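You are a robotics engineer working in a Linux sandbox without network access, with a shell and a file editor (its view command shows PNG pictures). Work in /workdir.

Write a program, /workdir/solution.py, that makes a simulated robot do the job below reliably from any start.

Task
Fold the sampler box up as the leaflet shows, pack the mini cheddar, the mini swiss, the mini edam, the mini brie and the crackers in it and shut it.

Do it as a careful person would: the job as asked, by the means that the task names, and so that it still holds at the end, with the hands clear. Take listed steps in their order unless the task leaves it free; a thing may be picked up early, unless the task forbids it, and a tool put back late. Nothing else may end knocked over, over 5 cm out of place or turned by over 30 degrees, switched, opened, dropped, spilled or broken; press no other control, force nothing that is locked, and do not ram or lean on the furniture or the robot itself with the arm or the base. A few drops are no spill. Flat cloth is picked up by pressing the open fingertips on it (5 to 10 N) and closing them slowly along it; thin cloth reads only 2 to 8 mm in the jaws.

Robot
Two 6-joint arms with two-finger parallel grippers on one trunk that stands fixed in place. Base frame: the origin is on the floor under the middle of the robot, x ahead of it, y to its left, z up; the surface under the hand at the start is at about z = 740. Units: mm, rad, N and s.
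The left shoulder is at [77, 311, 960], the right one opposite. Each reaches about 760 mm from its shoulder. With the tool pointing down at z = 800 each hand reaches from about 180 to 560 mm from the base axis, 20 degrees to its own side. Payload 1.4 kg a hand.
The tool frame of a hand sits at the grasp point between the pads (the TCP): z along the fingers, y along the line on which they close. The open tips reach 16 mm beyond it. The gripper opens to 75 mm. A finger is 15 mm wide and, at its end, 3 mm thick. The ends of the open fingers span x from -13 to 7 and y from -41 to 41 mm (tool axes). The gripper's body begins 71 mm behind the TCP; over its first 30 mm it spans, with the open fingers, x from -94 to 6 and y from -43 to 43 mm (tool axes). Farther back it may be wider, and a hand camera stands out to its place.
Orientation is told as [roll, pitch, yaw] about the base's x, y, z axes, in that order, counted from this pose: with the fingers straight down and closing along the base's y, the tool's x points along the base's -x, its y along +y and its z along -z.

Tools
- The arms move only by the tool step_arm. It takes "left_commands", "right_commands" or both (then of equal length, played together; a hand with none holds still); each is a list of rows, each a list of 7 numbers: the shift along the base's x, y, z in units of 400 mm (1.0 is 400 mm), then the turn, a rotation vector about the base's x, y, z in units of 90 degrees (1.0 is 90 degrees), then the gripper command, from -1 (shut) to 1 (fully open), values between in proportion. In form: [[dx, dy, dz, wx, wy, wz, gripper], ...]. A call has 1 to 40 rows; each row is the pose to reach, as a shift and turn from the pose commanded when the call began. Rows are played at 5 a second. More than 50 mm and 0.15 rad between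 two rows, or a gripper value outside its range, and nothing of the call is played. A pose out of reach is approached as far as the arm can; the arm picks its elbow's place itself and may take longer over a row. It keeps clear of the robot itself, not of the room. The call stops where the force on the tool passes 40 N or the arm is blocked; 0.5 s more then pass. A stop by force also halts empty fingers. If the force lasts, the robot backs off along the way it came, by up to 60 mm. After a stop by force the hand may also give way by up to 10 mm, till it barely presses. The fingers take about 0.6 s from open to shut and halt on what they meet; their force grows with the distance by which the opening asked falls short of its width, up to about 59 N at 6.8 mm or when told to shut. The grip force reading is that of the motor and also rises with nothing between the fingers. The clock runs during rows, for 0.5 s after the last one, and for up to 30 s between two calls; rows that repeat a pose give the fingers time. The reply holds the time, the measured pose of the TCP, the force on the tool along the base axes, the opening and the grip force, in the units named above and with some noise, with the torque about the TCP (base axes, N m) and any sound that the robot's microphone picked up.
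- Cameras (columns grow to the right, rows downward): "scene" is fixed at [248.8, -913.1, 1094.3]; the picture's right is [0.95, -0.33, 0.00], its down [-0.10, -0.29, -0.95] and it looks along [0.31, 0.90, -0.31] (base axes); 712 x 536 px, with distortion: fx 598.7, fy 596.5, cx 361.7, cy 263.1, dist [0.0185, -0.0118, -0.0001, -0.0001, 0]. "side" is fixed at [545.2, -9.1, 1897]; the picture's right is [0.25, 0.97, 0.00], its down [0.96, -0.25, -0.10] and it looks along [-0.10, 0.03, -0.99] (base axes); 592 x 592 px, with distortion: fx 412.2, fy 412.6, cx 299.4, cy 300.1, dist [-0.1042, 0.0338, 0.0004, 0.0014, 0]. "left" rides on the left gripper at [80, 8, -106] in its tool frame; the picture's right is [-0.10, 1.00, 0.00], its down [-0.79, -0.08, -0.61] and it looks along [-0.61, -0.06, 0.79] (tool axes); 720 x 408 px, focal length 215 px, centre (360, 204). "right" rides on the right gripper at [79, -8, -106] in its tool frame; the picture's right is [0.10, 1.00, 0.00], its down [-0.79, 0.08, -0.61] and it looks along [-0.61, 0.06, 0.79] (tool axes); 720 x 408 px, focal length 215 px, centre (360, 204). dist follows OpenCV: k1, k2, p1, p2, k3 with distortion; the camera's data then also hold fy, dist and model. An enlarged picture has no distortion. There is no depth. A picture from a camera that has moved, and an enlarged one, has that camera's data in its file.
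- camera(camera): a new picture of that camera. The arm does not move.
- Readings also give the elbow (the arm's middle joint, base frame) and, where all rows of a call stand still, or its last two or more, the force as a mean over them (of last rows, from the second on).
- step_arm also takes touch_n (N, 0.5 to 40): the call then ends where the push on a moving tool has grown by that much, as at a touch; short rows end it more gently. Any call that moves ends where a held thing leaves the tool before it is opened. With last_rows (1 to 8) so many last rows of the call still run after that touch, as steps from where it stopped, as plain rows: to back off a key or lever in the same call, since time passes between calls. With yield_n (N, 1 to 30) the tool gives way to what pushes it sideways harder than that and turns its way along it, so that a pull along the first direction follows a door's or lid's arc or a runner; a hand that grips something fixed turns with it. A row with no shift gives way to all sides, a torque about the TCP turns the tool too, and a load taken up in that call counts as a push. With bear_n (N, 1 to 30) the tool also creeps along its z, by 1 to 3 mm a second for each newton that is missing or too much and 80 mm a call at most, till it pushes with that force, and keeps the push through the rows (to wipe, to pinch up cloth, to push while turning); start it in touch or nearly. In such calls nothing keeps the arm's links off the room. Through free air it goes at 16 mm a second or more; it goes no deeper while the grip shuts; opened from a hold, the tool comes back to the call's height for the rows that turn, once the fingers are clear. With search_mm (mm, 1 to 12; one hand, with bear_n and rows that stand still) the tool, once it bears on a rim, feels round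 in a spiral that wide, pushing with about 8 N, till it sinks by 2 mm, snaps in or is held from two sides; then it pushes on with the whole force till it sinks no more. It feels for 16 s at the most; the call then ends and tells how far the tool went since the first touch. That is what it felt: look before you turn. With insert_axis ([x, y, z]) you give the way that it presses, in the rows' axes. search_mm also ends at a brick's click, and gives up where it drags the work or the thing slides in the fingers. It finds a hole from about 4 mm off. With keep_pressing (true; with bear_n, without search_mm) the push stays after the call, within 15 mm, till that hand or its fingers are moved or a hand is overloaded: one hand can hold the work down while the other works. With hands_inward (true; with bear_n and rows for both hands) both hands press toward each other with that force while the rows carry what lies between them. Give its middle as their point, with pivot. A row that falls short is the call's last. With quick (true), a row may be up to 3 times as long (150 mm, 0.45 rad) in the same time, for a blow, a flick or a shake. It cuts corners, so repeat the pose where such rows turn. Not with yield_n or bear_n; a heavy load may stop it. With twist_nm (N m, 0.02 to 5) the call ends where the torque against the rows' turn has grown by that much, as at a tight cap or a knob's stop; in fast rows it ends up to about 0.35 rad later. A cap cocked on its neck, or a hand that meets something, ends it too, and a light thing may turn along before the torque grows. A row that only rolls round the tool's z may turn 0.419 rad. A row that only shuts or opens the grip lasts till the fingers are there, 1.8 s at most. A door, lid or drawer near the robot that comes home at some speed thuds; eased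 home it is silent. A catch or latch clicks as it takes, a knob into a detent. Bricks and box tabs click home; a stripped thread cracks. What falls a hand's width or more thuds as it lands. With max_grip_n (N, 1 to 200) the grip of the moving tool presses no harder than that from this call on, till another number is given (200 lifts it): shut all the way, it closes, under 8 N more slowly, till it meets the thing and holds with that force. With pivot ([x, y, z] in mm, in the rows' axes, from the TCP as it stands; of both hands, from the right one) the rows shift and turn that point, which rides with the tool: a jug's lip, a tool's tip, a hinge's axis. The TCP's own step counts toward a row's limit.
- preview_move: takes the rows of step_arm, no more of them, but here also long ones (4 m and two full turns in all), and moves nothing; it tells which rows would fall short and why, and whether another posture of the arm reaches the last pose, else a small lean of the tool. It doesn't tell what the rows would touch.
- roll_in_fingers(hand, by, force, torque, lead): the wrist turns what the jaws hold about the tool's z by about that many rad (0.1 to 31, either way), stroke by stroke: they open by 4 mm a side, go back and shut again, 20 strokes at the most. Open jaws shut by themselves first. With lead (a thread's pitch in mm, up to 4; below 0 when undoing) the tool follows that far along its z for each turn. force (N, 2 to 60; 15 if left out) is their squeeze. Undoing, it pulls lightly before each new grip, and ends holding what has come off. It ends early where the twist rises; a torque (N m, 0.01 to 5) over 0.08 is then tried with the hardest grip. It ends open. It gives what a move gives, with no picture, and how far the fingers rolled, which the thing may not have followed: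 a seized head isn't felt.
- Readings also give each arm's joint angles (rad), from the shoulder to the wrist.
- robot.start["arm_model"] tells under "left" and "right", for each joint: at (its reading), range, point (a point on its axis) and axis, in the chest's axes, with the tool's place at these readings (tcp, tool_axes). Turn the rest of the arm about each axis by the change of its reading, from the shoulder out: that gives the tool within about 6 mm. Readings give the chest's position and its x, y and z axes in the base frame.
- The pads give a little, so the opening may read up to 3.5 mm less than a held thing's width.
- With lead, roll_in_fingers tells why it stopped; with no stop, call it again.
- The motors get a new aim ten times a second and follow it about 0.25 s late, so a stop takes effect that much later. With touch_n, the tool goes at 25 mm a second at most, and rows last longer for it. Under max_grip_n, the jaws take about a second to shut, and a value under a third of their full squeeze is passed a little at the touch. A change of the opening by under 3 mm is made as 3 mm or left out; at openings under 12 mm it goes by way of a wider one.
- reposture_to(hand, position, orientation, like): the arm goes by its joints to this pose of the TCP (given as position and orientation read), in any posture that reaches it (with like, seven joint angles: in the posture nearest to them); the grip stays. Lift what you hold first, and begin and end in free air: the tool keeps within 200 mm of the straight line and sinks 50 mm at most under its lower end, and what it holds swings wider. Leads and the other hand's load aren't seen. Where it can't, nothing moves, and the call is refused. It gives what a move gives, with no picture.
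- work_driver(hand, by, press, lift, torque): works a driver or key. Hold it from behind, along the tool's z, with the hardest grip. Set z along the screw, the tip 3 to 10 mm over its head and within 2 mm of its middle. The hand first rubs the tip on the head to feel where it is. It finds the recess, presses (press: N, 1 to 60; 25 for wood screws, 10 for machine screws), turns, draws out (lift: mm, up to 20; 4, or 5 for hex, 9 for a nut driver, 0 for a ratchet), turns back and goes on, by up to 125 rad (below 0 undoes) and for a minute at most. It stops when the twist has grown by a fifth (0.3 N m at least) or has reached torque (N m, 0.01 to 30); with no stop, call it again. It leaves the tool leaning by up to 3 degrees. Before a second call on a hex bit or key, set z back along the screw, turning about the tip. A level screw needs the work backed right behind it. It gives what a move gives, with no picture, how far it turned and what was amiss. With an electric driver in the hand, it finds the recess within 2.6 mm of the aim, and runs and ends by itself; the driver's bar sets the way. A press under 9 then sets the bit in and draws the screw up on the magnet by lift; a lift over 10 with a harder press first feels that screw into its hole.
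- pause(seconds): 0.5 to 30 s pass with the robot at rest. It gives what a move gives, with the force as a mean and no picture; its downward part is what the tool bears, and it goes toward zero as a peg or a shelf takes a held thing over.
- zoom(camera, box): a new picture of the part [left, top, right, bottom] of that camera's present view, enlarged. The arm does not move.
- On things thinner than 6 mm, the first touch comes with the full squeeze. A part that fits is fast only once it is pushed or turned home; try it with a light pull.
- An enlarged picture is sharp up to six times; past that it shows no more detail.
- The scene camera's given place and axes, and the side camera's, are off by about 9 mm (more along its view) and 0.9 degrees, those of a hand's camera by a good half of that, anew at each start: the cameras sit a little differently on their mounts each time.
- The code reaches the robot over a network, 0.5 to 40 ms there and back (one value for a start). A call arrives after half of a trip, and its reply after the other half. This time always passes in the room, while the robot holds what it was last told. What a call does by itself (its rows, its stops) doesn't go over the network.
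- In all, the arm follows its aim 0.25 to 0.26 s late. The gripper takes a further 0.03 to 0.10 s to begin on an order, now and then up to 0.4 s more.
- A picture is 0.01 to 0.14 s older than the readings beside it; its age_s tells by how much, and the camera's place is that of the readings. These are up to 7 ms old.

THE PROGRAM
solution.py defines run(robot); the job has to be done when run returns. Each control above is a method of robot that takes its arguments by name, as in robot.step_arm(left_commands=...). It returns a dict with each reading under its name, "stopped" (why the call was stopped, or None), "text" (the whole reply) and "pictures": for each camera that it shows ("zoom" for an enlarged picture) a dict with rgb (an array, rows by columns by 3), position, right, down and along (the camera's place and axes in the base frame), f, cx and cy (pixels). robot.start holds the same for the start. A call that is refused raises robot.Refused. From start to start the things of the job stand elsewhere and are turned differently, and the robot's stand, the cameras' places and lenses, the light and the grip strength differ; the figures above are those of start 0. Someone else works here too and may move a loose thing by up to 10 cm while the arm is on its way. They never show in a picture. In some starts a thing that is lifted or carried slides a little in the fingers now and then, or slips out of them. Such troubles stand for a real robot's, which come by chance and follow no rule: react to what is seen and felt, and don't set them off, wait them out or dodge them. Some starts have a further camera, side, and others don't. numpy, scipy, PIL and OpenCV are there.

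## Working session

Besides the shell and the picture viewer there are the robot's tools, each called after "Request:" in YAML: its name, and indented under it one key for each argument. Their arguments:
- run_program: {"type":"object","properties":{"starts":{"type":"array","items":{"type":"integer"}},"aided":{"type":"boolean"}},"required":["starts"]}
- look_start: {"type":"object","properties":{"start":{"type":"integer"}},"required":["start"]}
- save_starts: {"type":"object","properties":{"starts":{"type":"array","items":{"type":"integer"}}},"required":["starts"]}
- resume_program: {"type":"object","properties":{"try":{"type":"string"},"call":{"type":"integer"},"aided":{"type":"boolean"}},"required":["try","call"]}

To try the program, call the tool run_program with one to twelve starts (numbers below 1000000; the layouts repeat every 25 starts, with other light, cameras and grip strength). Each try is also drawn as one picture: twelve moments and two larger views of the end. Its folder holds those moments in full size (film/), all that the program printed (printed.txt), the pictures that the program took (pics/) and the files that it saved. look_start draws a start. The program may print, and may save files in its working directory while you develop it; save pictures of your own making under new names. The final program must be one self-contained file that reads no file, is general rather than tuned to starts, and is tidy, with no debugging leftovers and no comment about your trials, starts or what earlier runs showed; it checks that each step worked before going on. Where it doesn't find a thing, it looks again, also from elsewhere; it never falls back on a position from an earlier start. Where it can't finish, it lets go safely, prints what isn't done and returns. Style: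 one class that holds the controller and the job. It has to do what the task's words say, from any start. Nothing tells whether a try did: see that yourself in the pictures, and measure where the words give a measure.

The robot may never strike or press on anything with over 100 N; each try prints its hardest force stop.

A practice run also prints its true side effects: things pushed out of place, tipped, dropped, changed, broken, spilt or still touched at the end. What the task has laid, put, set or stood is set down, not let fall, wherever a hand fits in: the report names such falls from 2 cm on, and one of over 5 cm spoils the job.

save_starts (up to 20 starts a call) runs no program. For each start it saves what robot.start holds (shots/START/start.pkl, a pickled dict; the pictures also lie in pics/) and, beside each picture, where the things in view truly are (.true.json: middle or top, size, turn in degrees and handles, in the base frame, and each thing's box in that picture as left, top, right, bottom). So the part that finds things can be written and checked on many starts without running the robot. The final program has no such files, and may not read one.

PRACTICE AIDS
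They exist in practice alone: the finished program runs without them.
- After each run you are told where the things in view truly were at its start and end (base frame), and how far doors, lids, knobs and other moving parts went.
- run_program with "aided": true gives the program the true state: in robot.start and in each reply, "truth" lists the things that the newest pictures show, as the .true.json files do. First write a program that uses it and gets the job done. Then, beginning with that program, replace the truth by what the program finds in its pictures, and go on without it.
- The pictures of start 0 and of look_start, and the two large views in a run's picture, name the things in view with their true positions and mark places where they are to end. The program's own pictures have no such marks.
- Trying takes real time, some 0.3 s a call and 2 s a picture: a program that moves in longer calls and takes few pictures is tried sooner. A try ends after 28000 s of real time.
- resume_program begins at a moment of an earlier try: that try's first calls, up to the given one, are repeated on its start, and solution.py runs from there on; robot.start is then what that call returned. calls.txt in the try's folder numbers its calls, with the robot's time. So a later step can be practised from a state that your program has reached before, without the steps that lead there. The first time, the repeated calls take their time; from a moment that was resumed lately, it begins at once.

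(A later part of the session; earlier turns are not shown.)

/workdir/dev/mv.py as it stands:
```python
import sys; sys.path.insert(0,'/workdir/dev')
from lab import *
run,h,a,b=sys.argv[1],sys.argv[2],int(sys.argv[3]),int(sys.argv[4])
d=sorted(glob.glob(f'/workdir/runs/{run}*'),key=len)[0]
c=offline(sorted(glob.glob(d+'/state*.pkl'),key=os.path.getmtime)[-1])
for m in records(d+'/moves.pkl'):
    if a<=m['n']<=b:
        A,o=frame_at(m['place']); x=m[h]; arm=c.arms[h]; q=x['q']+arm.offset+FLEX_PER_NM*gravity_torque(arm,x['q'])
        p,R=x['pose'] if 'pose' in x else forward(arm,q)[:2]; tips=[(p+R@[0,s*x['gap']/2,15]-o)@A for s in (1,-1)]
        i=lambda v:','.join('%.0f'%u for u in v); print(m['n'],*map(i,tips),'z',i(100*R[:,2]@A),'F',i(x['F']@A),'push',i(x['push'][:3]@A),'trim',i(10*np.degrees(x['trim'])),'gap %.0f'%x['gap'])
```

```bash
cd /workdir; ls -d runs/102_*; for s in 103 143; do echo == $s; sed -n '4,80p' runs/102_start$s/log.txt | awk '{printf "%s %s %s | ", $3,$5,$7} END {print ""}'; done; sed -n 385,434p src/strokes.py; sed -n 140,175p src/geometry.py
```

```text
runs/102_start103
runs/102_start143
runs/102_start163
runs/102_start18
runs/102_start194
runs/102_start224
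runs/102_start228
runs/102_start38
runs/102_start69
runs/102_start99
== 103
40.4/21.1 40.2/3.7  | 40.6/2.2 40.6/2.7  | 39.8/5.2 0.9s  | 40.4/2.9 40.4/3.1  | 39.9/3.8 39.9/3.8  | 40.4/2.0 40.4/1.9  | 39.1/8.5 1.0s  | 40.5/1.3 40.5/1.2  | 39.6/6.1 39.6/6.3  | 40.2/3.1 40.2/2.5  | 39.9/4.3 39.9/4.2  | 39.8/4.9 39.8/5.5  | 39.8/6.0 39.8/5.3  | 39.9/4.1 39.9/3.8  | 39.8/4.9 39.8/4.7  | 39.8/6.3 39.8/6.3  | 40.5/3.4 40.5/3.6  | 40.0/3.4 40.0/4.1  | 38.7/13.4 0.9s  | 39.6/4.8 39.6/5.6  | 39.8/5.4 0.9s  | 40.0/3.0 40.0/2.8  | 39.8/3.8 39.8/3.6  | 40.4/2.3 40.4/2.5  | 40.2/4.8 40.2/4.9  | 40.0/4.9 40.0/4.6  | 39.8/4.0 39.8/3.9  | 40.0/3.1 40.0/3.6  | 40.4/1.3 40.4/1.7  | 40.0/4.3 40.0/4.1  | 40.5/3.0 40.5/2.6  | 39.6/5.9 39.6/5.3  | 39.8/4.9 39.8/4.8  | 40.4/3.1 40.4/3.4  | 40.0/4.8 40.0/4.8  | 40.5/2.6 40.5/1.8  | 39.4/6.0 39.4/5.6  | 39.6/5.7 39.6/6.1  | 39.8/5.9 0.9s  | 39.6/5.2 0.9s  | 40.0/2.1 40.0/2.6  | 39.1/9.4 0.9s  | 40.6/2.6 40.6/3.0  | 39.6/5.8 39.6/5.7  | 40.4/3.6 40.4/3.6  | 40.0/3.4 40.0/4.0  | 39.9/5.0 39.9/5.5  | 40.4/2.6 40.4/1.2  | 39.1/9.1 1.0s  | 40.0/4.5 40.0/4.5  | 40.0/5.0 40.0/5.2  | 39.9/5.6 39.9/5.4  | 39.9/5.0 39.9/5.4  | 39.8/4.9 39.8/5.5  | 39.9/6.4 39.9/6.8  | 39.8/5.5 39.8/5.9  | 39.8/5.4 39.8/5.8  | 39.6/5.2 39.6/5.3  | 39.6/6.1 0.9s  | 39.6/5.7 39.6/5.6  | 39.6/5.4 39.6/5.1  | 39.6/6.2 39.6/6.2  | 40.0/2.6 40.0/3.1  | 40.5/1.4 40.5/1.7  | 40.0/2.6 40.0/2.8  | 39.8/3.9 39.8/4.4  | 39.8/4.9 39.8/5.1  | 39.8/5.5 0.9s  | 39.6/5.4 39.6/5.5  | 40.0/2.4 40.0/3.4  | calls=442 mb=262  | 
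== 143
40.2/4.2 0.9s  | 40.5/6.4 40.5/5.5  | 40.5/6.1 40.5/5.2  | 40.2/4.0 40.2/4.6  | 40.2/5.7 40.2/5.9  | 40.2/5.0 40.2/5.1  | 40.2/5.3 40.2/5.5  | 40.2/5.7 40.2/5.7  | 40.2/5.6 40.2/6.2  | 40.2/5.9 40.2/6.2  | 40.2/5.2 40.2/5.0  | 40.8/2.7 40.8/3.1  | 40.0/7.2 40.0/7.7  | 40.0/5.9 0.9s  | 40.2/5.8 40.2/5.8  | 40.5/7.0 40.5/7.4  | 40.0/8.0 0.9s  | 40.2/6.4 40.2/5.7  | 40.2/6.4 40.2/5.4  | 40.2/6.0 40.2/6.1  | 40.2/5.6 40.2/5.9  | 40.5/7.3 40.5/6.6  | 40.0/7.8 40.0/7.2  | 40.0/6.8 0.9s  | 40.5/8.0 40.5/7.8  | 40.0/7.8 0.9s  | 40.2/6.6 40.2/6.4  | 40.2/5.7 40.2/5.2  | 40.2/5.5 40.2/5.5  | 40.5/6.5 40.5/6.4  | 40.5/6.9 40.5/7.1  | 40.0/7.3 40.0/7.6  | 40.0/7.1 40.0/6.6  | 40.0/6.1 0.9s  | 40.2/7.0 40.2/5.9  | 40.2/4.9 40.2/5.3  | 40.2/5.8 40.2/5.3  | 40.2/5.4 40.2/5.2  | 40.5/6.7 40.5/7.0  | 40.2/5.0 40.2/4.9  | 40.2/5.3 40.2/5.6  | 40.2/5.6 40.2/5.4  | 40.5/5.7 40.5/5.9  | 41.5/3.5 stop 38.8/0.1 | calls=311 mb=261  | 
        vars(other).update(fields)
        return other

    # ---- strokes on the goods

    def grasp_options(self, h, name, places, grips=None, keep=40):
        """The open hand comes down on an item at one of the places; in the box it has less room to spare."""
        item, inside = self.items[name], any(map(self.is_inside, places))
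        floor, height, spare, margin = (CARD, 75, 8, -3) if inside else (0, 60, 24, 1)
        if grips is None:
            grips = {(flip, pitch, skew): 0.015 * abs(pitch) for flip in FLIPS for pitch in (-30, -15, 0, 15, 28, 38, 47) for skew in item.skews}

        def family(place, grip):
            (axes, origin), (flip, pitch, skew) = frame_at(place), grip.T[..., None]
            R, corner = hand_axes(axes[..., 1], 0, pitch, flip, skew), low_corner(pitch)
            point = origin + apply(axes, vec(item.grip, -0.1 * skew, floor + 5)) + R[..., 0] * (corner + 2) + R[..., 2] * LEVEL * 7 / cos(pitch)
            down = key(point, R, item.width + spare, step=10, touch=(corner, 0))
            return [raised(down, height), raised(down, item.height + 6, step=14), down]

        return self.options(h, family, {"place": places, "grip": grips}, ("base",), blocks=self.obstacles(name, margin), keep=keep)

    def graspable(self, h, name, places, grips=None):
        return {tuple(o.pick["place"]) for o in self.grasp_options(h, name, places, grips, keep=1000) if o.margin > 1}

    def plan_move(self, name, places):
        """The best grasp and set-down, by either hand, that bring an item to one of the places ({place: cost})."""
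        plans = []
        for h in HANDS:
            picks = {tuple(o.pick["grip"]): o for o in self.grasp_options(h, name, {tuple(self.items[name].place): 0})}
            for put in self.grasp_options(h, name, places, {grip: o.cost - merit(min(o.margin, 1)) for grip, o in picks.items()}):
                pick = picks[tuple(put.pick["grip"])]
                plans.append(plan_of([pick, put], min(pick.margin, put.margin), pick.cost + places[tuple(put.pick["place"])]))
        return best_plan(plans)

    def fetch_options(self, h, name, goals):
        """The fingertips on an item's top slide it to one of the goals ({place: cost}); the hand leans only the way that they close."""
        item = self.items[name]
        axes, origin = frame_at(item.place)
        top = origin + axes[:, 0] * item.grip / 3 + UP * item.height
        inward = unit((self.arms[h].points[0] - top) * LEVEL)

        def family(goal, hand):
            R, way = hand_axes(inward, hand[:, :1]) @ turn(UP * rad(hand[:, 1:])), frame_at(goal)[1] - origin
            near, last = key(top + 10 * UP, R, 0, step=12), key(top + way, R, 0)
            slide = [key(top + way * u, R, 0, 2 * (u > 0) * unit(way) - 5 * UP, 9) for u in np.linspace(0, 1, 4)]
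            return [raised(near, 45, 15 * inward), near, key(top, R, 0, step=4), *slide, last, raised(last, 50)]

        hands = {(tilt, spin): 0.02 * abs(tilt - 12) for tilt in (0, 12, 25, 35, 45, 55, 62, 69) for spin in range(0, 360, 45)
                 if tilt * abs(sin(spin)) < 19}
        return self.options(h, family, {"goal": goals, "hand": hands}, blocks=self.obstacles(name))
        panels["back ear" + tag] = ("side" + tag, (0, 98.2), (1, 0), mirrored(ear, s))
        panels["wing" + tag] = ("lid", (91.8 * s, 0), (0, -s), mirrored(wing, s))
    return {name: SimpleNamespace(parent=parent, point=vec(*point, 0), axis=vec(*axis, 0), out=np.cross(UP, vec(*axis, 0)),
                                  outline=np.array(outline, np.float32))
            for name, (parent, point, axis, outline) in panels.items()}


def prism(outline, grip, skews, turns, give):
    """The shape of an item that lies flat. The jaws close across it at x = grip, turned by one of the skews, to its width less give."""
    corners = np.array([(x, y, z) for x, y in outline for z in (0, ITEM_HEIGHT)])
    return SimpleNamespace(outline=np.array(outline), corners=corners, height=ITEM_HEIGHT, grip=grip, skews=skews, turns=turns,
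                           width=np.ptp(corners[:, 1]), give=give)


def cuboid(length, width, give=4.0):
    return prism(symmetric([(length / 2, -width / 2), (length / 2, width / 2)]), 0.0, (0,), (0, 180), give)


def wedge(width):
    """A wedge is held between one flank and the opposite corner; by both flanks it would squeeze out."""
    half = [(-37, -6.5), (29, -width / 2), (37, -13.5)]
    return prism(half + mirrored(half, 1, -1), 23.0, (14, -14), (0,), 4.0)


def on_edge(flat):
    """The shape of an item that has tumbled onto a flank."""
    corners = flat.corners @ (turn(AHEAD * np.pi / 2) @ turn(UP * rad(flat.skews[0]))).T
    low, size = corners.min(0), np.ptp(corners, axis=0)
    return changed(cuboid(*size[:2], flat.give), corners=corners - low - size * LEVEL / 2, height=size[2], grip=flat.grip / 3, turns=flat.turns)


PANELS = blank_panels()
CREASES = list(PANELS)[1:]
SIDES, WINGS = ("side+", "side-"), ("wing+", "wing-")
EARS = ("front ear+", "front ear-", "back ear+", "back ear-")
ROLLED = ("front", "top", "inner")
```

```bash
cd /workdir; sed -n 1,386p src/strokes.py
```

```text
from planner import *

# Panels that begin flat on the table: their length, and the stretch of their crease where the fingers fit.
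FLAT_FOLDS = {"side": (53.3, (-80, 80)), "wing": (45.0, (220, 312)), "flap": (44.5, (-65, 65)), "inner": (51.3, (-22, 22))}
CREASE_MOMENT = 265.0
LIFT_TOP = 48.0
CREASED = 105.0
# Rolling the front wall: its angle, the inner wall's angle to it, the finger's reach along that, the push inward and down.
# At the end the tabs scrape along the floor, so the fingers go down to them.
ROLLING = [(0, 0, 30, 0, 0), (48, 76, 30, 3, 2), (60, 82, 30, 3, 2), (72, 80, 30, 4, 1), (82, 75, 31, 5, 1), (90, 72, 33, 6, 1),
           (90, 85, 35, 4, 3), (90, 100, 37, 2, 5), (90, 112, 38, 2, 5), (90, 125, 40, 2, 6), (90, 137, 44, 3, 7), (90, 147, 49, 3, 7),
           (90, 155, 53, 3, 5), (90, 164, 51, 3, 0), (90, 172, 49, 3, -2)]
FLIPS, PITCHES = spread((1, -1)), (-15, 0, 15, 30)


class Strokes(Planner):
    # ---- strokes on the box

    def crease(self, name, along=0.0):
        """A point on a crease, the way out along the unfolded panel and the way that the panel folds."""
        panel = PANELS[name]
        R, t = self.frames()[panel.parent]
        return t + apply(R, panel.point + np.abs(panel.axis) * along), R @ panel.out, R[:, 2]

    def edge_key(self, name, edge, angles, R, gap, touch, force, depth, clear=0.0, step=6.0, slope=0.0):
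        """The finger, reaching depth past a point on a panel's edge, pushes on its outer face."""
        axes, origin = self.frames(**angles)[name]
        normal, radial = axes[..., 2], axes @ PANELS[name].out
        across, corner = np.cross(radial, normal), origin + apply(axes, edge - UP * CARD / 2)
        down = apply(turn(across * rad(-slope)), unit(R[..., 2] - across * dot(R[..., 2], across)))
        by_tip = dot(down, normal) > 0
        down, facing = np.where(by_tip, -radial, down), np.where(by_tip, normal, np.cross(down, across))
        slant = np.maximum(np.arccos(np.clip(dot(facing, normal), -1, 1)) - rad(25), 0)
        return key(corner + depth * down - clear * facing, R, gap, force * (normal - np.tan(slant) * radial), step, touch, angles)

    def pin_options(self, h, panel, spots, blocks, force=24.0):
        """The open fingers hold a panel down on the table."""
        def family(spot, heading, pitch):
            R, point = hand_axes(AHEAD, pitch=pitch, skew=heading), self.spot(panel, spot[:, :1], spot[:, 1:], 2.5)
            on = key(point, R, 65, touch=(low_corner(pitch), 0))
            return [raised(on, 65), raised(on, 6), raised(on, -1, step=4), key(point, R, 65, -force * UP, touch=(low_corner(pitch), 0))]

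        spots = {spot: cost for spot, cost in spots.items() if self.spot(panel, *spot)[0] > self.table[0][0] + 40}
        choices = {"spot": spots, "heading": spread(range(0, 360, 24)), "pitch": spread(PITCHES, 0.008)}
        flat = [name for name, (axes, _) in self.frames().items() if name in ("base", "lid", "back", "front", "top") and axes[2, 2] > 0.99]
        return self.options(h, family, choices, flat, blocks=self.obstacles() + blocks, keep=200, need=7)

    def pinned(self, strokes, panel, spots, cost=None):
        """The best stroke of either hand, with the other hand holding a panel down."""
        plans = []
        for h in HANDS:
            options = strokes(h)
            plans.append(self.best_pair(options, options and self.pin_options(OTHER[h], panel, spots, self.swept(options[0].keys)), cost))
        return best_plan(plans)

    def lift_options(self, h, name):
        """One fingertip holds the card down by a crease, the other nips the panel's edge and lifts it, twice."""
        length, stretch = FLAT_FOLDS[name.strip("+-")]
        (_, out, up), inside, wide = self.crease(name), 12.0, length + 22

        def reach(angle):
            outward, upward = inside + length * cos(angle) + 0.5 * sin(angle), length * sin(angle) - 0.5 * cos(angle) - 2.5
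            return outward * out + upward * up, np.degrees(np.arctan2(upward, outward))

        def family(along, flip, pitch):
            inner = self.crease(name, along)[0] - inside * out + 2.5 * up

            def pose(angle, lift, force, outer_force, gap=None, since=0, **more):
                span, slope = reach(angle)
                R = hand_axes(out, reach(since)[1] - reach(0)[1] - slope + 2 * (outer_force > 0), pitch, flip)
                return key(inner + lift * up, R, gap or norm(span), -(force + outer_force) * up, touch=(low_corner(pitch), -flip),
                           angles={name: angle}, couple=np.cross(span, -outer_force * up), **more)

            def nip(since, angles):
                return ([pose(0, 0, 22, 5, wide), pose(0, 0, 22, 5, opening=0)]
                        + [pose(a, 0, 28, -ramp(a, since, since + 15) * CREASE_MOMENT / length, since=since, opening=0) for a in angles]
                        + [pose(angles[-1] / 2, 0, 15, 0, since=since, opening=0), pose(angles[-1] / 2, 0, 4, 0, wide, since)])

            return ([pose(0, 65, 0, 0, wide), pose(0, 6, 0, 0, wide, step=10), pose(0, -2, 0, 0, wide, step=3)]
                    + nip(0, (1.5, 3, 5, 7, 9, 12, 15, 18, 22)) + nip(6, np.r_[8, 10, 13, 17, np.linspace(22, LIFT_TOP, 5)])
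                    + [pose(LIFT_TOP / 2, 65, 0, 0, wide, 6, step=18)])

        def cost(along):
            """The inner finger needs the table under it, and the outer one must not catch on the table's edge."""
            hinge, edge = self.crease(name, along)[0][0], self.table[0][0]
            caught = hinge + (length + 18) * out[0] < edge < hinge + length * out[0] + 6
            return 0.001 * abs(along) + 2.5 * caught + 5 * (hinge - inside * out[0] < edge + 8)

        choices = {"along": {along: cost(along) for along in np.linspace(*stretch, 5)}, "flip": FLIPS, "pitch": spread(PITCHES, 0.03)}
        return self.options(h, family, choices, (name, PANELS[name].parent, "front"))

    def plan_lift(self, name):
        return self.plan_alone(lambda h: self.lift_options(h, name))

    def fold_options(self, h, name, top):
        """A pad under a lifted edge pushes the panel over to top degrees and eases it back."""
        length, stretch = FLAT_FOLDS[name.strip("+-")]
        panel, start, out = PANELS[name], self.angles[name], self.outward(name)

        def need(angle):
            """The force that the crease takes, and more where a side's ears meet the floor."""
            return 5.2 * ramp(angle, start, max(start + 12, 2.2 * start - 25)) + (name in SIDES) * (0.8 * (angle > 60) + 0.45 * max(angle - 131, 0))

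        def family(along, flip, skew, lean, pitch):
            edge = panel.point + np.abs(panel.axis) * along + length * panel.out
            depth = np.clip((length * sin(start) - 2) / cos(lean), 4, 10)

            def pose(angle, force, **more):
                R = hand_axes(out, lean + (np.clip(lean, 0, 12) - lean) * ramp(angle, 60, 130), pitch, flip, skew)
                return self.edge_key(name, edge, {name: angle}, R, 75 - 33 * ramp(angle, 45, 90), (low_corner(pitch), flip), force,
                                     depth + (10 - depth) * ramp(angle + lean, 75, 100), **more)

            near = raised(pose(start, 0, clear=9), 9 * sin(lean), out * (2 + depth * sin(np.maximum(lean, 0))), 10)
            away = raised(pose(rest_angle(top) + 4, 0, clear=3), 12, step=8)
            angles = np.maximum.accumulate([start + 6, start + 14, 40, 55, 70, *np.linspace(90, top, 6)])
            return ([raised(near, 65), near, pose(start, 0, step=4)] + [pose(angle, need(angle)) for angle in angles]
                    + [pose(0.85 * top, 2, step=10), pose(0.7 * top, 0.5, step=10), away, raised(away, 40)])

        choices = {"along": spread(np.linspace(*stretch, 5), 0.001), "flip": FLIPS, "skew": spread((-15, 0, 15), 0.06),
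                   "lean": spread((-5, 5, 15, 28), 0.03, 28), "pitch": spread(PITCHES, 0.012)}
        return self.options(h, family, choices, (name,))

    def plan_fold(self, name, top):
        panel = PANELS[name]
        middle, along = ACROSS * 251 * (panel.parent == "lid"), np.abs(panel.axis)
        spots = {tuple((middle + a * panel.out + b * along)[:2]): 0.002 * (10 - a) for a in (-55, -20, 10) for b in (-70, -35, 0, 35, 70)}
        return self.pinned(lambda h: self.fold_options(h, name, top), panel.parent, spots,
                           lambda stroke, pin: ((stroke.pick["along"] - along[:2] @ pin.pick["spot"]) / 90) ** 2)

    def ear_options(self, h, name, top):
        """One finger sweeps an ear inward; the other, outside the wall, pinches it on to top degrees."""
        side = PANELS[name].parent
        sx, sy, out = PANELS[side].out[0], PANELS[name].out[1], self.outward(side)
        rest, first = self.angles[side], self.angles[name]

        def family(lean, pitch, flip, skew):
            R = hand_axes(out, lean, pitch, flip, skew)
            corner = np.where(dot(R[..., 0], self.outward(name)) < 0, 5, np.minimum(0.4 * pitch - 18, -5))

            def pose(angle, wall, clear, force=0.0, step=6.0):
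                angles = {name: angle, side: wall}
                point = self.spot(name, sx * (120 + 9 * ramp(angle, 10, 80)), sy * (148 - 16 * ramp(angle, 25, 95)), -CARD / 2 - clear, **angles)
                return key(point, R, 20 + 38 * ramp(angle, 0, 90), force * self.frames(**angles)[name][0][:, 2], step, (corner, -flip), angles)

            def pinch(angle, gap, **more):
                angles = {name: angle, side: 90 - lean}
                point = self.spot(side, sx * 129, sy * (98.2 - 34 * abs(cos(angle))), -CARD / 2, **angles)
                return key(point, R, gap, touch=(corner, flip), angles=angles, **more)

            near, away = pose(first, rest, 24, step=9), raised(pinch(120, 75), 0, 20 * out)
            sweep = np.maximum((first / 2 + 5, 15, 30, 45, 60, 80, 100, 120), first)
            return ([raised(near, 50), near, pose(first, rest, 9)]
                    + [pose(angle, min(rest + 3, 88), np.interp(angle, [0, 90, 120], [9, 4, 0]), 1.2, 7) for angle in sweep]
                    + [pinch(125, 36), pinch(top, 2 * CARD + 34 * sin(top), opening=0), pinch(120, 40), away, raised(away, 50)])

        choices = {"lean": spread((-10, 0, 10, 20), 0.02, 15), "pitch": spread(PITCHES, 0.015), "flip": FLIPS, "skew": spread((-15, 0, 15), 0.04)}
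        return self.options(h, family, choices, (name, side), leeway=9)

    def plan_ear(self, name, top):
        spots = {(x, PANELS[name].out[1] * y): 0.4 * ((y - 120) / 90) ** 2 for x in (-50, 0, 50) for y in (-20, 20, 60, 115)}
        return self.pinned(lambda h: self.ear_options(h, name, top), "base", spots)

    def raise_options(self, h):
        """The back of the shut fingers, under the inner wall's lifted edge, pushes the front wall up."""
        out, start = self.outward("front"), self.angles
        depth = np.clip(self.spot("inner", 0, -212.6, -CARD / 2)[2] - TABLE - 5, 3, 10)

        def family(along, flip, lean, pitch):
            def pose(front, bend, force, clear=0, step=10):
                angles = {"front": max(front, start["front"]), "top": start["top"] + bend, "inner": start["inner"] + bend}
                return self.edge_key("inner", vec(along, -214, 0), angles, hand_axes(out, lean, pitch, flip), 0, (low_corner(pitch), -flip),
                                     force, depth + (21 - depth) * ramp(front, 5, 40), clear + 3, step, slope=-17)

            near, away = pose(0, 0, 0, clear=9), pose(32, 5, 0, clear=14)
            return ([raised(near, 65), near, pose(0, 0, 0, step=4)]
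                    + [pose(front, min(front / 2, 7), 3 * ramp(front, 0, 10), step=8) for front in (5, 12, 25, 40, 60, 82)]
                    + [pose(55, 7, 0), away, raised(away, 45, 30 * out)])

        choices = {"along": spread((-50, -15, 15, 50), 0.004), "flip": FLIPS, "lean": spread((28, 35), 0.03, 35), "pitch": spread(PITCHES, 0.02)}
        return self.options(h, family, choices, pressed=ROLLED)

    def crease_options(self, h):
        """The pads clamp the inner wall together with the narrow top, so that the top's own crease has to give."""
        out, start = self.outward("front"), self.angles
        first = 90 - sum(start[name] for name in ROLLED)

        def family(along, flip, pitch):
            def pose(front, lean, gap, back=0.0, force=0.0, **more):
                R, angles = hand_axes(out, lean, pitch, flip), {"front": front, "top": 90 - lean - front, "inner": 0}
                axes, origin = self.frames(front=front)["front"]
                return key(origin + apply(axes, vec(along, -154.7, 0)) + back * (cos(lean) * UP + sin(lean) * out), R, gap, -force * axes[:, 2],
                           touch=(low_corner(pitch) / 2, 0), angles=angles, couple=force * 50 * np.cross(out, UP), **more)

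            front, rest = start["front"], 90 - 28 - rest_angle(CREASED)
            bends = [pose(front + u * (20 - front), first + u * (70 - CREASED - first), CARD, force=6 * (u > 0), opening=0) for u in np.linspace(0, 1, 6)]
            return ([pose(front, first, 44, 90), pose(front, first, 44, 25, step=12), pose(front, first, 24), *bends, pose(28, rest, CARD, opening=0),
                     pose(28, rest, 40, 6), pose(28, rest, 40, 85, step=15)])

        choices = {"along": spread((-40, -15, 15, 40), 0.002), "flip": FLIPS, "pitch": spread((-15, 0, 15), 0.04)}
        return self.options(h, family, choices, pressed=ROLLED)

    def astride_key(self, along, flip, pitch, height, gap=3 * CARD, force=0.0, **more):
        return key(self.spot("base", along, -98.3, height), hand_axes(self.outward("front"), 0, pitch, flip), gap, -force * UP,
                   touch=(low_corner(pitch), 0), angles=dict.fromkeys(ROLLED, 90), **more)

    def roll_options(self, h):
        """One fingertip leads the inner wall, and rolls it over the ears once the other has stood the front wall up; both pinch it home."""
        out, start = self.outward("front"), self.angles

        def family(along, flip, lean, pitch):
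            def pose(front, over, reach, inward=0.0, down=0.0, clear=0.0, **more):
                front, over = max(front, start["front"]), max(over, start["top"] + start["inner"])
                angles = {"front": front, "top": min(0.7 * over, 80), "inner": over - min(0.7 * over, 80)}
                point = self.spot("inner", along, -161.3 - reach, -CARD / 2 - clear - 3 * max(cos(front + over - 60), 0), **angles)
                span = self.spot("front", along, -143, -CARD / 2 - clear, **angles) - point
                tilt = np.clip(np.degrees(np.arctan2(-span[..., 2:], dot(span, out))), 0, lean)
                gap = np.maximum(dot(span, out) / cos(tilt), -span[..., 2:] / np.maximum(sin(tilt), 0.01))
                return key(point, hand_axes(out, tilt, pitch, flip), np.minimum(gap, 72), -inward * out - down * UP,
                           touch=(low_corner(pitch), -flip), angles=angles, **more)

            near, astride = pose(0, 0, 30, clear=12, step=10), partial(self.astride_key, along, flip, pitch)
            return ([raised(near, 50, 30 * out), near] + [pose(*row) for row in ROLLING]
                    + [astride(height, force=force, opening=0) for height, force in ((8, 0), (5, 12), (8, 0))]
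                    + [astride(10, 36), astride(80, 36, step=15)])

        choices = {"along": spread((-50, -25, 0, 25, 50), 0.002), "flip": FLIPS, "lean": spread((35, 40, 45), 0.05, 45), "pitch": spread(PITCHES, 0.02)}
        return self.options(h, family, choices, ("base",), (*ROLLED, *EARS[:2]))

    def seat_options(self, h):
        """The pads, shut lightly on the rolled wall, slide down it and drag its tabs into their slots."""
        def family(along, flip, pitch):
            astride = partial(self.astride_key, along, flip, pitch)
            return ([astride(110, 36), astride(65, 36, step=15), astride(22, 36, step=10)]
                    + [astride(height, force=force, opening=0) for height, force in ((22, 0), (6, 27), (8, 0))]
                    + [astride(10, 36), astride(80, 36, step=15)])

        choices = {"along": spread((-45, 0, 45), 0.003), "flip": FLIPS, "pitch": spread(PITCHES, 0.02)}
        return self.options(h, family, choices, ("base",), (*ROLLED, *EARS[:2]))

    def press_options(self, h):
        """The fingertips, set across the rolled wall's top, press its tabs home."""
        def family(along, flip, skew):
            point, R = self.spot("base", along, -95.0, 56), hand_axes(self.outward("side+"), flip=flip, skew=skew)
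            on = key(point, R, 20, step=4)
            return [raised(on, 55), raised(on, 8), *(key(point, R, 20, -force * UP) for force in (4, 11, 18, 25, 31)), on, raised(on, 55)]

        choices = {"along": spread((-40, 0, 40), 0.003), "flip": FLIPS, "skew": spread((-12, 0, 12), 0.03)}
        return self.options(h, family, choices, pressed=(*ROLLED, *EARS[:2]))

    def plan_alone(self, strokes):
        return best_alone(stroke for h in HANDS for stroke in strokes(h))

    def plan_front(self, strokes):
        spots = {(x, y): 0.004 * y for x in (-55, -25, 0, 25, 55) for y in (20, 40, 60)}
        return self.pinned(strokes, "base", spots, lambda stroke, pin: 0.5 * ((stroke.pick["along"] - pin.pick["spot"][0]) / 60) ** 2)

    def prop_options(self, h, wing):
        """A light grip on a wing bends the back wall up, with the lid; the wing turns between the pads."""
        out, hinge = self.outward(wing), frame_at(self.place)[0][:, 0]

        def family(flip, pitch, along):
            def pose(back, gap=3, **more):
                angles = {"back": back, "lid": min(back / 2, 8)}
                R = turn(hinge * rad(pitch * back / 60)) @ hand_axes(out, 90 - self.angles[wing], 0, flip)
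                return key(self.spot(wing, PANELS[wing].out[0] * 117, along, **angles) + R[..., 2] * 4, R, gap, angles=angles, step=14, **more)

            first = max(self.angles["back"], 0)
            near, rest = pose(first, 36), pose(12, 36)
            return ([raised(near, 80), raised(near, 35), near] + [pose(max(back, first), opening=0) for back in (0, 10, 25, 42, 60, 35, 12)]
                    + [rest, raised(rest, 50)])

        return self.options(h, family, {"flip": FLIPS, "pitch": spread((0, 15, 30), 0.005), "along": spread((240, 270, 300), 0.002, 300)}, pressed=WINGS)

    def plan_prop(self):
        spots = {(x, y): -0.002 * y for x in (-50, 0, 50) for y in (-55, -30, 0)}
        return self.pinned(lambda h: [stroke for wing in WINGS for stroke in self.prop_options(h, wing)], "base", spots)

    def swing_options(self, h, top, release):
        """A pad under the lid's end swings the back wall upright and the lid on to top degrees."""
        out, back, lid = self.outward("back"), self.angles["back"], self.angles["lid"]
        upright, top = min(lid + 12, max(top, lid)), max(top, lid)

        def family(along, flip, skew, lean, pitch):
            R = hand_axes(out, lean, pitch, flip, skew)

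            def pose(back, lid, clear=0.0):
                return self.edge_key("lid", vec(along, 349, 0), {"back": back, "lid": lid}, R, 75, (low_corner(pitch), flip), 0,
                                     15 + 10 * ramp(back, 15, 40), clear, 14)

            near, away = pose(back, lid, 15), pose(34, rest_angle(top) - 3, 25)
            return ([raised(near, 50, 40 * out), near] + [pose(back + u * (91 - back), lid + u * (upright - lid)) for u in np.linspace(0, 1, 6)]
                    + [pose(91, angle) for angle in np.linspace(upright, top, 7)[1:]]
                    + release * [pose(70, (top + rest_angle(top)) / 2), away, raised(away, 30, 20 * out)])

        choices = {"along": spread((-62, -30, 0, 30, 62), 0.002), "flip": FLIPS, "skew": spread((-20, 0, 20), 0.02),
                   "lean": spread((35, 45, 55), 0.01, 45), "pitch": spread((-20, 0, 20, 40), 0.01)}
        return self.options(h, family, choices, ("lid", "flap"))

    def plan_swing(self):
        spots = {(x, y): -0.002 * y for x in (-50, 0, 50) for y in (-70, -50)}
        return self.pinned(lambda h: self.swing_options(h, 13, True), "base", spots)

    def tuck_options(self, h, start):
        """One fingertip takes over the half-shut lid; the other folds the flap in and holds it till the front wall does."""
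        out, rest = self.outward("front"), self.angles["flap"]

        def family(along, flip, pitch, slant):
            def on_lid(lid, flap, behind, slant, gap=75, clear=0.0, push=0.0, step=6.0):
                angles = {"back": 90, "lid": lid, "flap": flap}
                return key(self.spot("lid", along, 347.5 - behind, -CARD / 2 - clear, **angles), hand_axes(out, slant + lid - 90, pitch, flip),
                           gap, push, step, (low_corner(pitch), -flip), angles)

            def on_flap(lid, flap, reach, force, clear):
                angles = {"back": 90, "lid": lid, "flap": flap}
                gap = np.minimum((reach * sin(flap) + CARD / 2 + clear) / sin(slant), 75)
                return key(self.spot("flap", along, 347.5 + reach, -CARD / 2, **angles), hand_axes(out, slant + lid - 90, pitch, flip), gap,
                           force * self.frames(**angles)["flap"][0][:, 2], 5, (low_corner(pitch), flip), angles)

            near, home = on_lid(start, rest, 20, 60, clear=12), on_lid(91, 90, 40, 2)
            return [raised(near, 45, 15 * out), near, on_lid(62, rest, 20, 56, step=4),
                    on_lid(63, rest, 20, 22), on_flap(63, rest, 31, 0, 0), on_flap(64, (rest + 106) / 2, 30, 2, 2), on_flap(66, 106, 30, 3, 3),
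                    on_flap(73, 106, 30, 3, 2), on_lid(81, 101, 54, 22, 55, push=-2 * (out + UP)), on_lid(86, 95, 54, 6, 59, push=-3 * UP),
                    on_lid(87, 93, 44, 3, push=-3 * UP), on_lid(91, 90, 40, 2, push=-7 * UP), home, raised(home, 55)]

        choices = {"along": spread((-50, -25, 0, 25, 50), 0.003), "flip": FLIPS, "slant": spread((36, 45), 0.02, 36),
                   "pitch": spread((-30, *PITCHES), 0.01)}
        return self.options(h, family, choices, ("lid", "flap"), ROLLED)

    def brace_options(self, h, wall, along, start=90, lid=60):
        """The shut fingers stand against the front or back wall, once they have pushed it upright."""
        out = self.outward(wall)

        def family(tilt, spin, skew):
            def pose(angle, clear=0.0, push=0.0, step=4):
                angles = {"back": angle, "lid": lid}
                point = self.spot(wall, along, PANELS[wall].out[1] * 143, -CARD / 2 - 3, **angles) + clear * out
                return key(point, hand_axes(out, tilt, skew=skew) @ turn(UP * rad(spin)), 0, push, step, angles=angles)

            near, away = pose(start, 22 - start / 11, step=12), pose(90, 14, step=12)
            rise = [pose(start + u * (90 - start), push=-u * (start < 90) * (5 * out + 3 * UP)) for u in np.linspace(0, 1, 4)]
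            return [raised(near, 55, 35 * out), near, *rise, away, raised(away, 55, 35 * out)]

        choices = {"tilt": spread((28, 38, 48, 58), 0.01, 38), "spin": spread(range(0, 360, 45)), "skew": spread((-25, 0, 25), 0.01)}
        return self.options(h, family, choices, (wall, "lid"), (*SIDES, *EARS, "top", "inner"))

    def plan_shut(self):
        """A lid that has been bent before would come down on the back ears; then the back wall is pushed upright, not the lid."""
        rear, back, lid = "right" if self.outward("back")[1] < 0 else "left", self.angles["back"], self.angles["lid"]
        closers = self.swing_options(rear, 58, False) if lid < 20 else self.brace_options(rear, "back", 0, back, lid)
        takeover = self.best_pair(self.tuck_options(OTHER[rear], 58 if lid < 20 else lid), closers, during=slice(3), held=-1 if lid < 20 else -3)
        if not takeover.strokes:
            return takeover
        tuck, closer = takeover.strokes
        pairs = [self.best_pair([stroke], self.brace_options(OTHER[stroke.hand], wall, stroke.pick.get("along", 0)), held=-3)
                 for stroke, wall in ((closer, "front"), (tuck, "back"))]
        return changed(min(takeover, *pairs, key=lambda pair: pair.score), strokes=[*pairs[0].strokes, *pairs[1].strokes])

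    def shift_options(self, h, wall, places):
        """The fingers take an upright wall and slide the box through places."""
        panel, thickness = PANELS[wall], 9 if wall == "front" else CARD

        def family(along, flip, pitch):
            def astride(place, gap, **more):
                there = self.supposing(place=place)
                R, t = there.frames()[wall]
                point = t + apply(R, panel.point + np.abs(panel.axis) * along + 33 * panel.out + UP * (thickness - CARD) / 2)
                return key(point, hand_axes(there.outward(wall), 90 - self.angles[wall], pitch, flip), gap, **more)

            first, last = astride(places[0], 40, step=12), astride(places[-1], 40)
            return ([raised(first, 60), raised(first, 30), first] + [astride(place, thickness, opening=0, step=10) for place in places]
                    + [last, raised(last, 60)])

        choices = {"along": spread((-40, 0, 40), 0.005, 0 if wall == "front" else 40), "flip": FLIPS, "pitch": spread(PITCHES, 0.01)}
        return self.options(h, family, choices, pressed=PANELS)

    def standing_walls(self):
        return ["front"] if self.latched else [side for side in SIDES if self.angles[side] > 65]

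    def plan_shift(self, places):
        return best_alone(stroke for h in HANDS for wall in self.standing_walls() for stroke in self.shift_options(h, wall, places))

    def supposing(self, **fields):
        """A copy of the present knowledge with something changed, to plan with."""
        other = copy(self)
        vars(other).update(fields)
        return other
```

```bash
cd /workdir/dev; cat ed.py; cat sm.py; cat build.py; grep -n "SHAPES\|^ITEMS" ../src/geometry.py; grep -n -B1 -A3 "seat the tabs" ../runs/101_start*/log.txt | cut -c1-260
```

```text
def edit(p,*pairs):
    p='/workdir/'+p; s=open(p).read()
    for a,b in pairs:
        assert s.count(a)==1,(p,a,s.count(a)); s=s.replace(a,b)
    open(p,'w').write(s)
"""Compact log: steps that went without trouble are left out. python sm.py RUN [start...] [-from N]"""
import sys,glob,re
a=sys.argv[1:]; since=0
if '-from' in a: i=a.index('-from'); since=int(a[i+1]); a=a[:i]
for d in sorted(glob.glob(f'/workdir/runs/{a[0]}_*'),key=lambda d:int(d.split('start')[-1])):
    if a[1:] and d.split('start')[-1] not in a[1:]: continue
    print('==',d.split('/')[-1]); B=re.split(r'\n(?=@|END|end )',open(d+'/log.txt').read().strip()); lab=lambda b:(re.match(r'@\d+ t=\d+ (.*?) -?(\d+\.\d|inf)',b) or [0,b])[1]
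    L=[lab(b) for b in B]; last=None
    for i,b in enumerate(B):
        n=re.match(r'@(\d+)',b)
        if n and int(n[1])<since: continue
        b=re.sub(r' ?\[(settle [0-6]|fix [^]]*\]|\d+ heard[^]]*|\d+ STOP row \d+ \(\w+\): held thing left tool)\]|\n +goods: \d views(?=\n|$)','',b)
        again=L[i] in L[i+1:] and not L[i].startswith(('make way','move'))
        if again or re.search('SETBACK|WRONG|lost|TRUE|tilt|STOP|tight|^END|^end|settle|inf',b):
            k=re.sub(r'@\d+ t=\d+','',b)
            if k!=last: print(' '.join(l.strip()[:230] for l in b.split('\n')[:5]).replace('  ',' '))
            last=k
"""Merge src/ into one file: python dev/build.py [target]"""
import re,sys
HEAD='''"""Fold the sampler box, pack the goods in it and shut it.

The program looks before each step: it fits a model of the creased card to the pictures, picks the next step that the
leaflet allows, plans it as strokes of the fingertips, plays them, and looks again to see what came of it.
Lengths are in mm, forces in N, crease angles in degrees and all other angles in rad unless named otherwise.
"""
'''
top,body=[],[]
for name in 'geometry vision rig planner strokes sight job'.split():
    s=open(f'/workdir/src/{name}.py').read()
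    s=re.sub(r'^from \w+ import \*\n','',s,flags=re.M)
    parts=re.split(r'^class (?:Rig|Planner|Strokes|Sight|Job)\b.*:\n',s,flags=re.M)
    if parts[0].strip():
        if name=='strokes': top.append('# ------------------------------------------------------------------ the folds\n\n'+parts[0].strip('\n'))
        elif name=='job': top[-1]+='\n'+parts[0].strip('\n')
        else: top.append(parts[0].strip('\n'))
    body+=[p.strip('\n') for p in parts[1:]]
s=HEAD+'\n\n\n'.join(top)+'\n\n\nclass SamplerBoxJob:\n    """The controller of both arms, and the job."""\n\n'+'\n\n'.join(body)+'\n\n\ndef run(robot):\n    SamplerBoxJob(robot).run()\n'
s=re.sub(r'^ *self\.tightest = .*\n','',s,flags=re.M).replace('self.errors = errors','errors')
compile(s,'solution','exec')
open(sys.argv[1] if len(sys.argv)>1 else '/workdir/solution.py','w').write(s); print(s.count('\n'),'lines')
176:ITEMS = {"crackers": cuboid(75, 42, 0.9), "edam": wedge(46), "swiss": wedge(46), "brie": wedge(48), "cheddar": cuboid(66, 40)}
../runs/101_start15/log.txt-65-   ->
../runs/101_start15/log.txt:66:@1535 t=1164 seat the tabs 4.5 l3.2 alo=0,fli=1,pit=0
../runs/101_start15/log.txt-67-   SETBACK 1560 row 7 (left): 46 N  seat_tabs/follow/follow/play [1560 heard: click, click] [1560 STOP row 7 (left): 46 N ]
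../runs/101_start15/log.txt-68-   ->
../runs/101_start15/log.txt-69-     goods: WRONG edam [ 1.5 -2.7 10.9]
--
../runs/101_start18/log.txt-42-   ->
../runs/101_start18/log.txt:43:@1164 t=918 seat the tabs 4.5 l2.9 alo=0,fli=1,pit=0
../runs/101_start18/log.txt-44-   SETBACK 1187 row 5 (left): 66 N  seat_tabs/follow/follow/play [1187 STOP row 5 (left): 66 N ]
../runs/101_start18/log.txt-45-   ->
../runs/101_start18/log.txt-46-@1197 t=941 press the tabs home 4.2 l5.0 alo=40,fli=-1,ske=0
--
../runs/101_start20/log.txt-42-   ->
../runs/101_start20/log.txt:43:@1182 t=906 seat the tabs 4.5 l3.0 alo=0,fli=1,pit=0
../runs/101_start20/log.txt-44-   -> [settle 4] [1207 heard: click, click]
../runs/101_start20/log.txt-45-@1215 t=929 lift the wing- 1.8 r2.1 alo=312,fli=1,pit=0
../runs/101_start20/log.txt-46-   -> w-=20 [settle 6] nip:46 nip:41
--
../runs/101_start21/log.txt-38-   ->
../runs/101_start21/log.txt:39:@1142 t=869 seat the tabs 4.5 l3.2 alo=0,fli=1,pit=0
../runs/101_start21/log.txt-40-   -> (442,97,181) off [3.5 2.5 0.2]
../runs/101_start21/log.txt-41-@1175 t=893 make way to press the tabs home 4.8 l4.1 alo=0,fli=1,pit=0
../runs/101_start21/log.txt-42-   ->
--
../runs/101_start23/log.txt-45-   ->
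../runs/101_start23/log.txt:46:@1266 t=970 seat the tabs 4.5 l2.9 alo=0,fli=1,pit=0
../runs/101_start23/log.txt-47-   ->
../runs/101_start23/log.txt-48-@1295 t=992 press the tabs home 4.2 l4.7 alo=40,fli=-1,ske=0
../runs/101_start23/log.txt-49-   -> [settle 4] [1316 heard: click, click]
```

```bash
cd /workdir/dev; python mv.py 101_start18 left 1170 1190; python mv.py 101_start15 left 1545 1562; python mv.py 101_start20 left 1195 1210; grep -h -A1 "seat the tabs\|press the tabs home" ../runs/09[5-9]_*/log.txt ../runs/10[01]_*/log.txt | grep -v "make way\|^--" | cut -c1-110 | paste - - | awk '{$1="";$2="";print}' | cut -c1-170
```

```text
1172 -1,-85,93 -2,-49,91 z -1,-5,-100 F 4,-1,-1 push 0,0,0 trim 0,0,0,0,0,0 gap 36
1175 -1,-121,63 -1,-85,63 z 0,0,-100 F -1,-0,1 push 0,0,0 trim -5,1,-8,6,-0,-4 gap 36
1177 -0,-114,68 -1,-78,68 z -0,0,-100 F -3,0,-0 push 0,0,0 trim -2,-0,-6,4,-0,-2 gap 36
1179 0,-118,66 1,-82,66 z 0,-0,-100 F -2,0,0 push 0,0,0 trim -0,-1,-4,2,-0,-4 gap 36
1181 0,-116,66 0,-80,66 z 0,-0,-100 F -2,1,-0 push 0,0,0 trim 1,-2,-4,1,-0,-2 gap 36
1183 -1,-115,21 -1,-79,21 z 0,0,-100 F -0,0,1 push 0,0,0 trim 0,-2,-4,1,-0,0 gap 36
1185 -1,-106,23 -1,-95,23 z -1,0,-100 F -2,1,0 push 0,0,0 trim 0,-4,0,-3,-0,-2 gap 11
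1187 0,-102,1 0,-93,1 z -0,0,-100 F 1,0,3 push 0,0,-27 trim 0,-4,0,-3,-0,-2 gap 9
1546 -1,-119,64 -1,-84,64 z -0,1,-100 F 1,0,0 push 0,0,0 trim -4,-1,-5,1,-3,-2 gap 36
1548 -2,-116,68 -2,-80,68 z -1,-1,-100 F 3,-0,-0 push 0,0,0 trim -3,1,-7,3,1,1 gap 36
1550 -3,-115,68 -3,-80,68 z -1,1,-100 F -1,-1,1 push 0,0,0 trim -1,1,-4,3,-1,1 gap 36
1552 -1,-118,67 -1,-82,66 z -0,-0,-100 F -0,-1,1 push 0,0,0 trim 0,1,-1,3,1,1 gap 36
1554 3,-118,39 3,-82,38 z 1,-0,-100 F -0,-0,0 push 0,0,0 trim 1,1,-0,3,1,1 gap 36
1556 -0,-117,22 -0,-81,22 z 0,0,-100 F -1,0,2 push 0,0,0 trim 1,1,-1,-2,1,1 gap 36
1558 -1,-103,24 -1,-93,24 z -0,0,-100 F -1,1,-0 push 0,0,0 trim 1,-0,-1,-3,1,1 gap 11
1560 -2,-104,1 -2,-95,1 z -0,-0,-100 F 1,-1,4 push 0,0,-27 trim 1,-0,-1,-3,1,1 gap 9
1195 -3,-111,68 -3,-75,68 z -1,1,-100 F 3,-2,1 push 0,0,0 trim -2,0,-5,1,-4,-3 gap 36
1197 -1,-116,68 -1,-80,68 z 1,-0,-100 F 4,-1,0 push 0,0,0 trim -2,-1,0,1,-1,-1 gap 36
1199 -0,-117,66 -0,-82,65 z 0,-1,-100 F -3,0,0 push 0,0,0 trim -1,-1,1,-1,0,-1 gap 36
1201 2,-115,63 2,-80,64 z 1,1,-100 F -3,-0,-2 push 0,0,0 trim -1,-4,3,-3,-3,-1 gap 36
1203 -2,-118,24 -2,-82,24 z -1,-0,-100 F -0,-1,1 push 0,0,0 trim -1,-5,-2,2,-1,0 gap 36
1205 0,-102,22 1,-91,22 z -0,-0,-100 F -0,0,2 push 0,0,0 trim -1,-2,-0,-1,0,-0 gap 11
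1207 1,-104,-3 1,-95,-3 z 0,0,-100 F -0,-1,27 push 0,0,-27 trim -1,-2,-0,-1,0,-0 gap 9
1209 -0,-102,13 -0,-93,13 z -0,-0,-100 F 1,-0,-2 push 0,0,0 trim -1,-2,-0,-1,0,-0 gap 9
  press the tabs home 4.5 l4.5 alo=0,fli=-1,ske=0 -> [1290 heard: click, click]
  press the tabs home 4.5 l2.6 alo=0,fli=1,ske=0 ->
  seat the tabs 4.5 l3.2 alo=0,fli=1,pit=0 ->
  press the tabs home 4.2 l4.8 alo=40,fli=-1,ske=0 -> [1255 heard: click, click]
  press the tabs home 4.5 l2.7 alo=0,fli=1,ske=0 -> [settle 4]
  seat the tabs 4.5 l3.2 alo=0,fli=1,pit=0 -> [1353 heard: click, click]
  press the tabs home 4.5 l4.5 alo=0,fli=-1,ske=0 -> [1564 heard: click, click]
  press the tabs home 4.4 l2.9 alo=0,fli=1,ske=0 -> [1524 heard: click, click]
  press the tabs home 4.5 l2.8 alo=0,fli=1,ske=0 ->
  seat the tabs 4.5 l2.9 alo=0,fli=1,pit=0 -> [settle 3] [1464 heard: click, click]
  press the tabs home 4.5 l2.7 alo=0,fli=1,ske=0 ->
  seat the tabs 4.5 l3.2 alo=0,fli=1,pit=0 SETBACK 1806 row 5 (left): 46 N seat_tabs/follow/follow/play [settle 5] [1806 heard: click, click] [1806 S
  press the tabs home 4.5 l2.8 alo=0,fli=1,ske=0 -> [1161 heard: click, click]
  press the tabs home 4.5 l2.7 alo=0,fli=1,ske=0 -> [1162 heard: click, click]
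  press the tabs home 4.5 l2.8 alo=0,fli=1,ske=0 -> [1152 heard: click, click]
  press the tabs home 4.5 l4.4 alo=0,fli=-1,ske=0 -> [1639 heard: click, click]
  press the tabs home 4.5 l2.7 alo=0,fli=1,ske=0 ->
  seat the tabs 4.5 l3.2 alo=0,fli=1,pit=0 SETBACK 1560 row 7 (left): 46 N seat_tabs/follow/follow/play [1560 heard: click, click] [1560 STOP row 7 (
  press the tabs home 4.5 l2.7 alo=0,fli=1,ske=0 ->
  seat the tabs 4.5 l2.9 alo=0,fli=1,pit=0 SETBACK 1187 row 5 (left): 66 N seat_tabs/follow/follow/play [1187 STOP row 5 (left): 66 N ]
  press the tabs home 4.2 l5.0 alo=40,fli=-1,ske=0 -> [1220 heard: click, click]
  press the tabs home 4.5 l2.7 alo=0,fli=1,ske=0 -> [settle 3] [1314 heard: click, click]
  press the tabs home 4.5 l2.8 alo=0,fli=1,ske=0 ->
  seat the tabs 4.5 l3.0 alo=0,fli=1,pit=0 -> [settle 4] [1207 heard: click, click]
  press the tabs home 4.4 l2.6 alo=0,fli=1,ske=0 ->
  seat the tabs 4.5 l3.2 alo=0,fli=1,pit=0 -> (442,97,181) off [3.5 2.5 0.2]
  t=916 press the tabs home 4.2 l5.0 alo=40,fli=-1,ske=0
  heard: click, click] @1231 t=946 press the tabs home 4.5 l3.0 alo=0,fli=1,ske=0
  t=970 seat the tabs 4.5 l2.9 alo=0,fli=1,pit=0
  t=992 press the tabs home 4.2 l4.7 alo=40,fli=-1,ske=0
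  4] [1316 heard: click, click] @1257 t=1023 press the tabs home 4.4 l2.9 alo=0,fli=1,ske=0
  heard: click, click] @1251 t=1036 press the tabs home 4.5 l2.8 alo=0,fli=1,ske=0
  heard: click, click]
```

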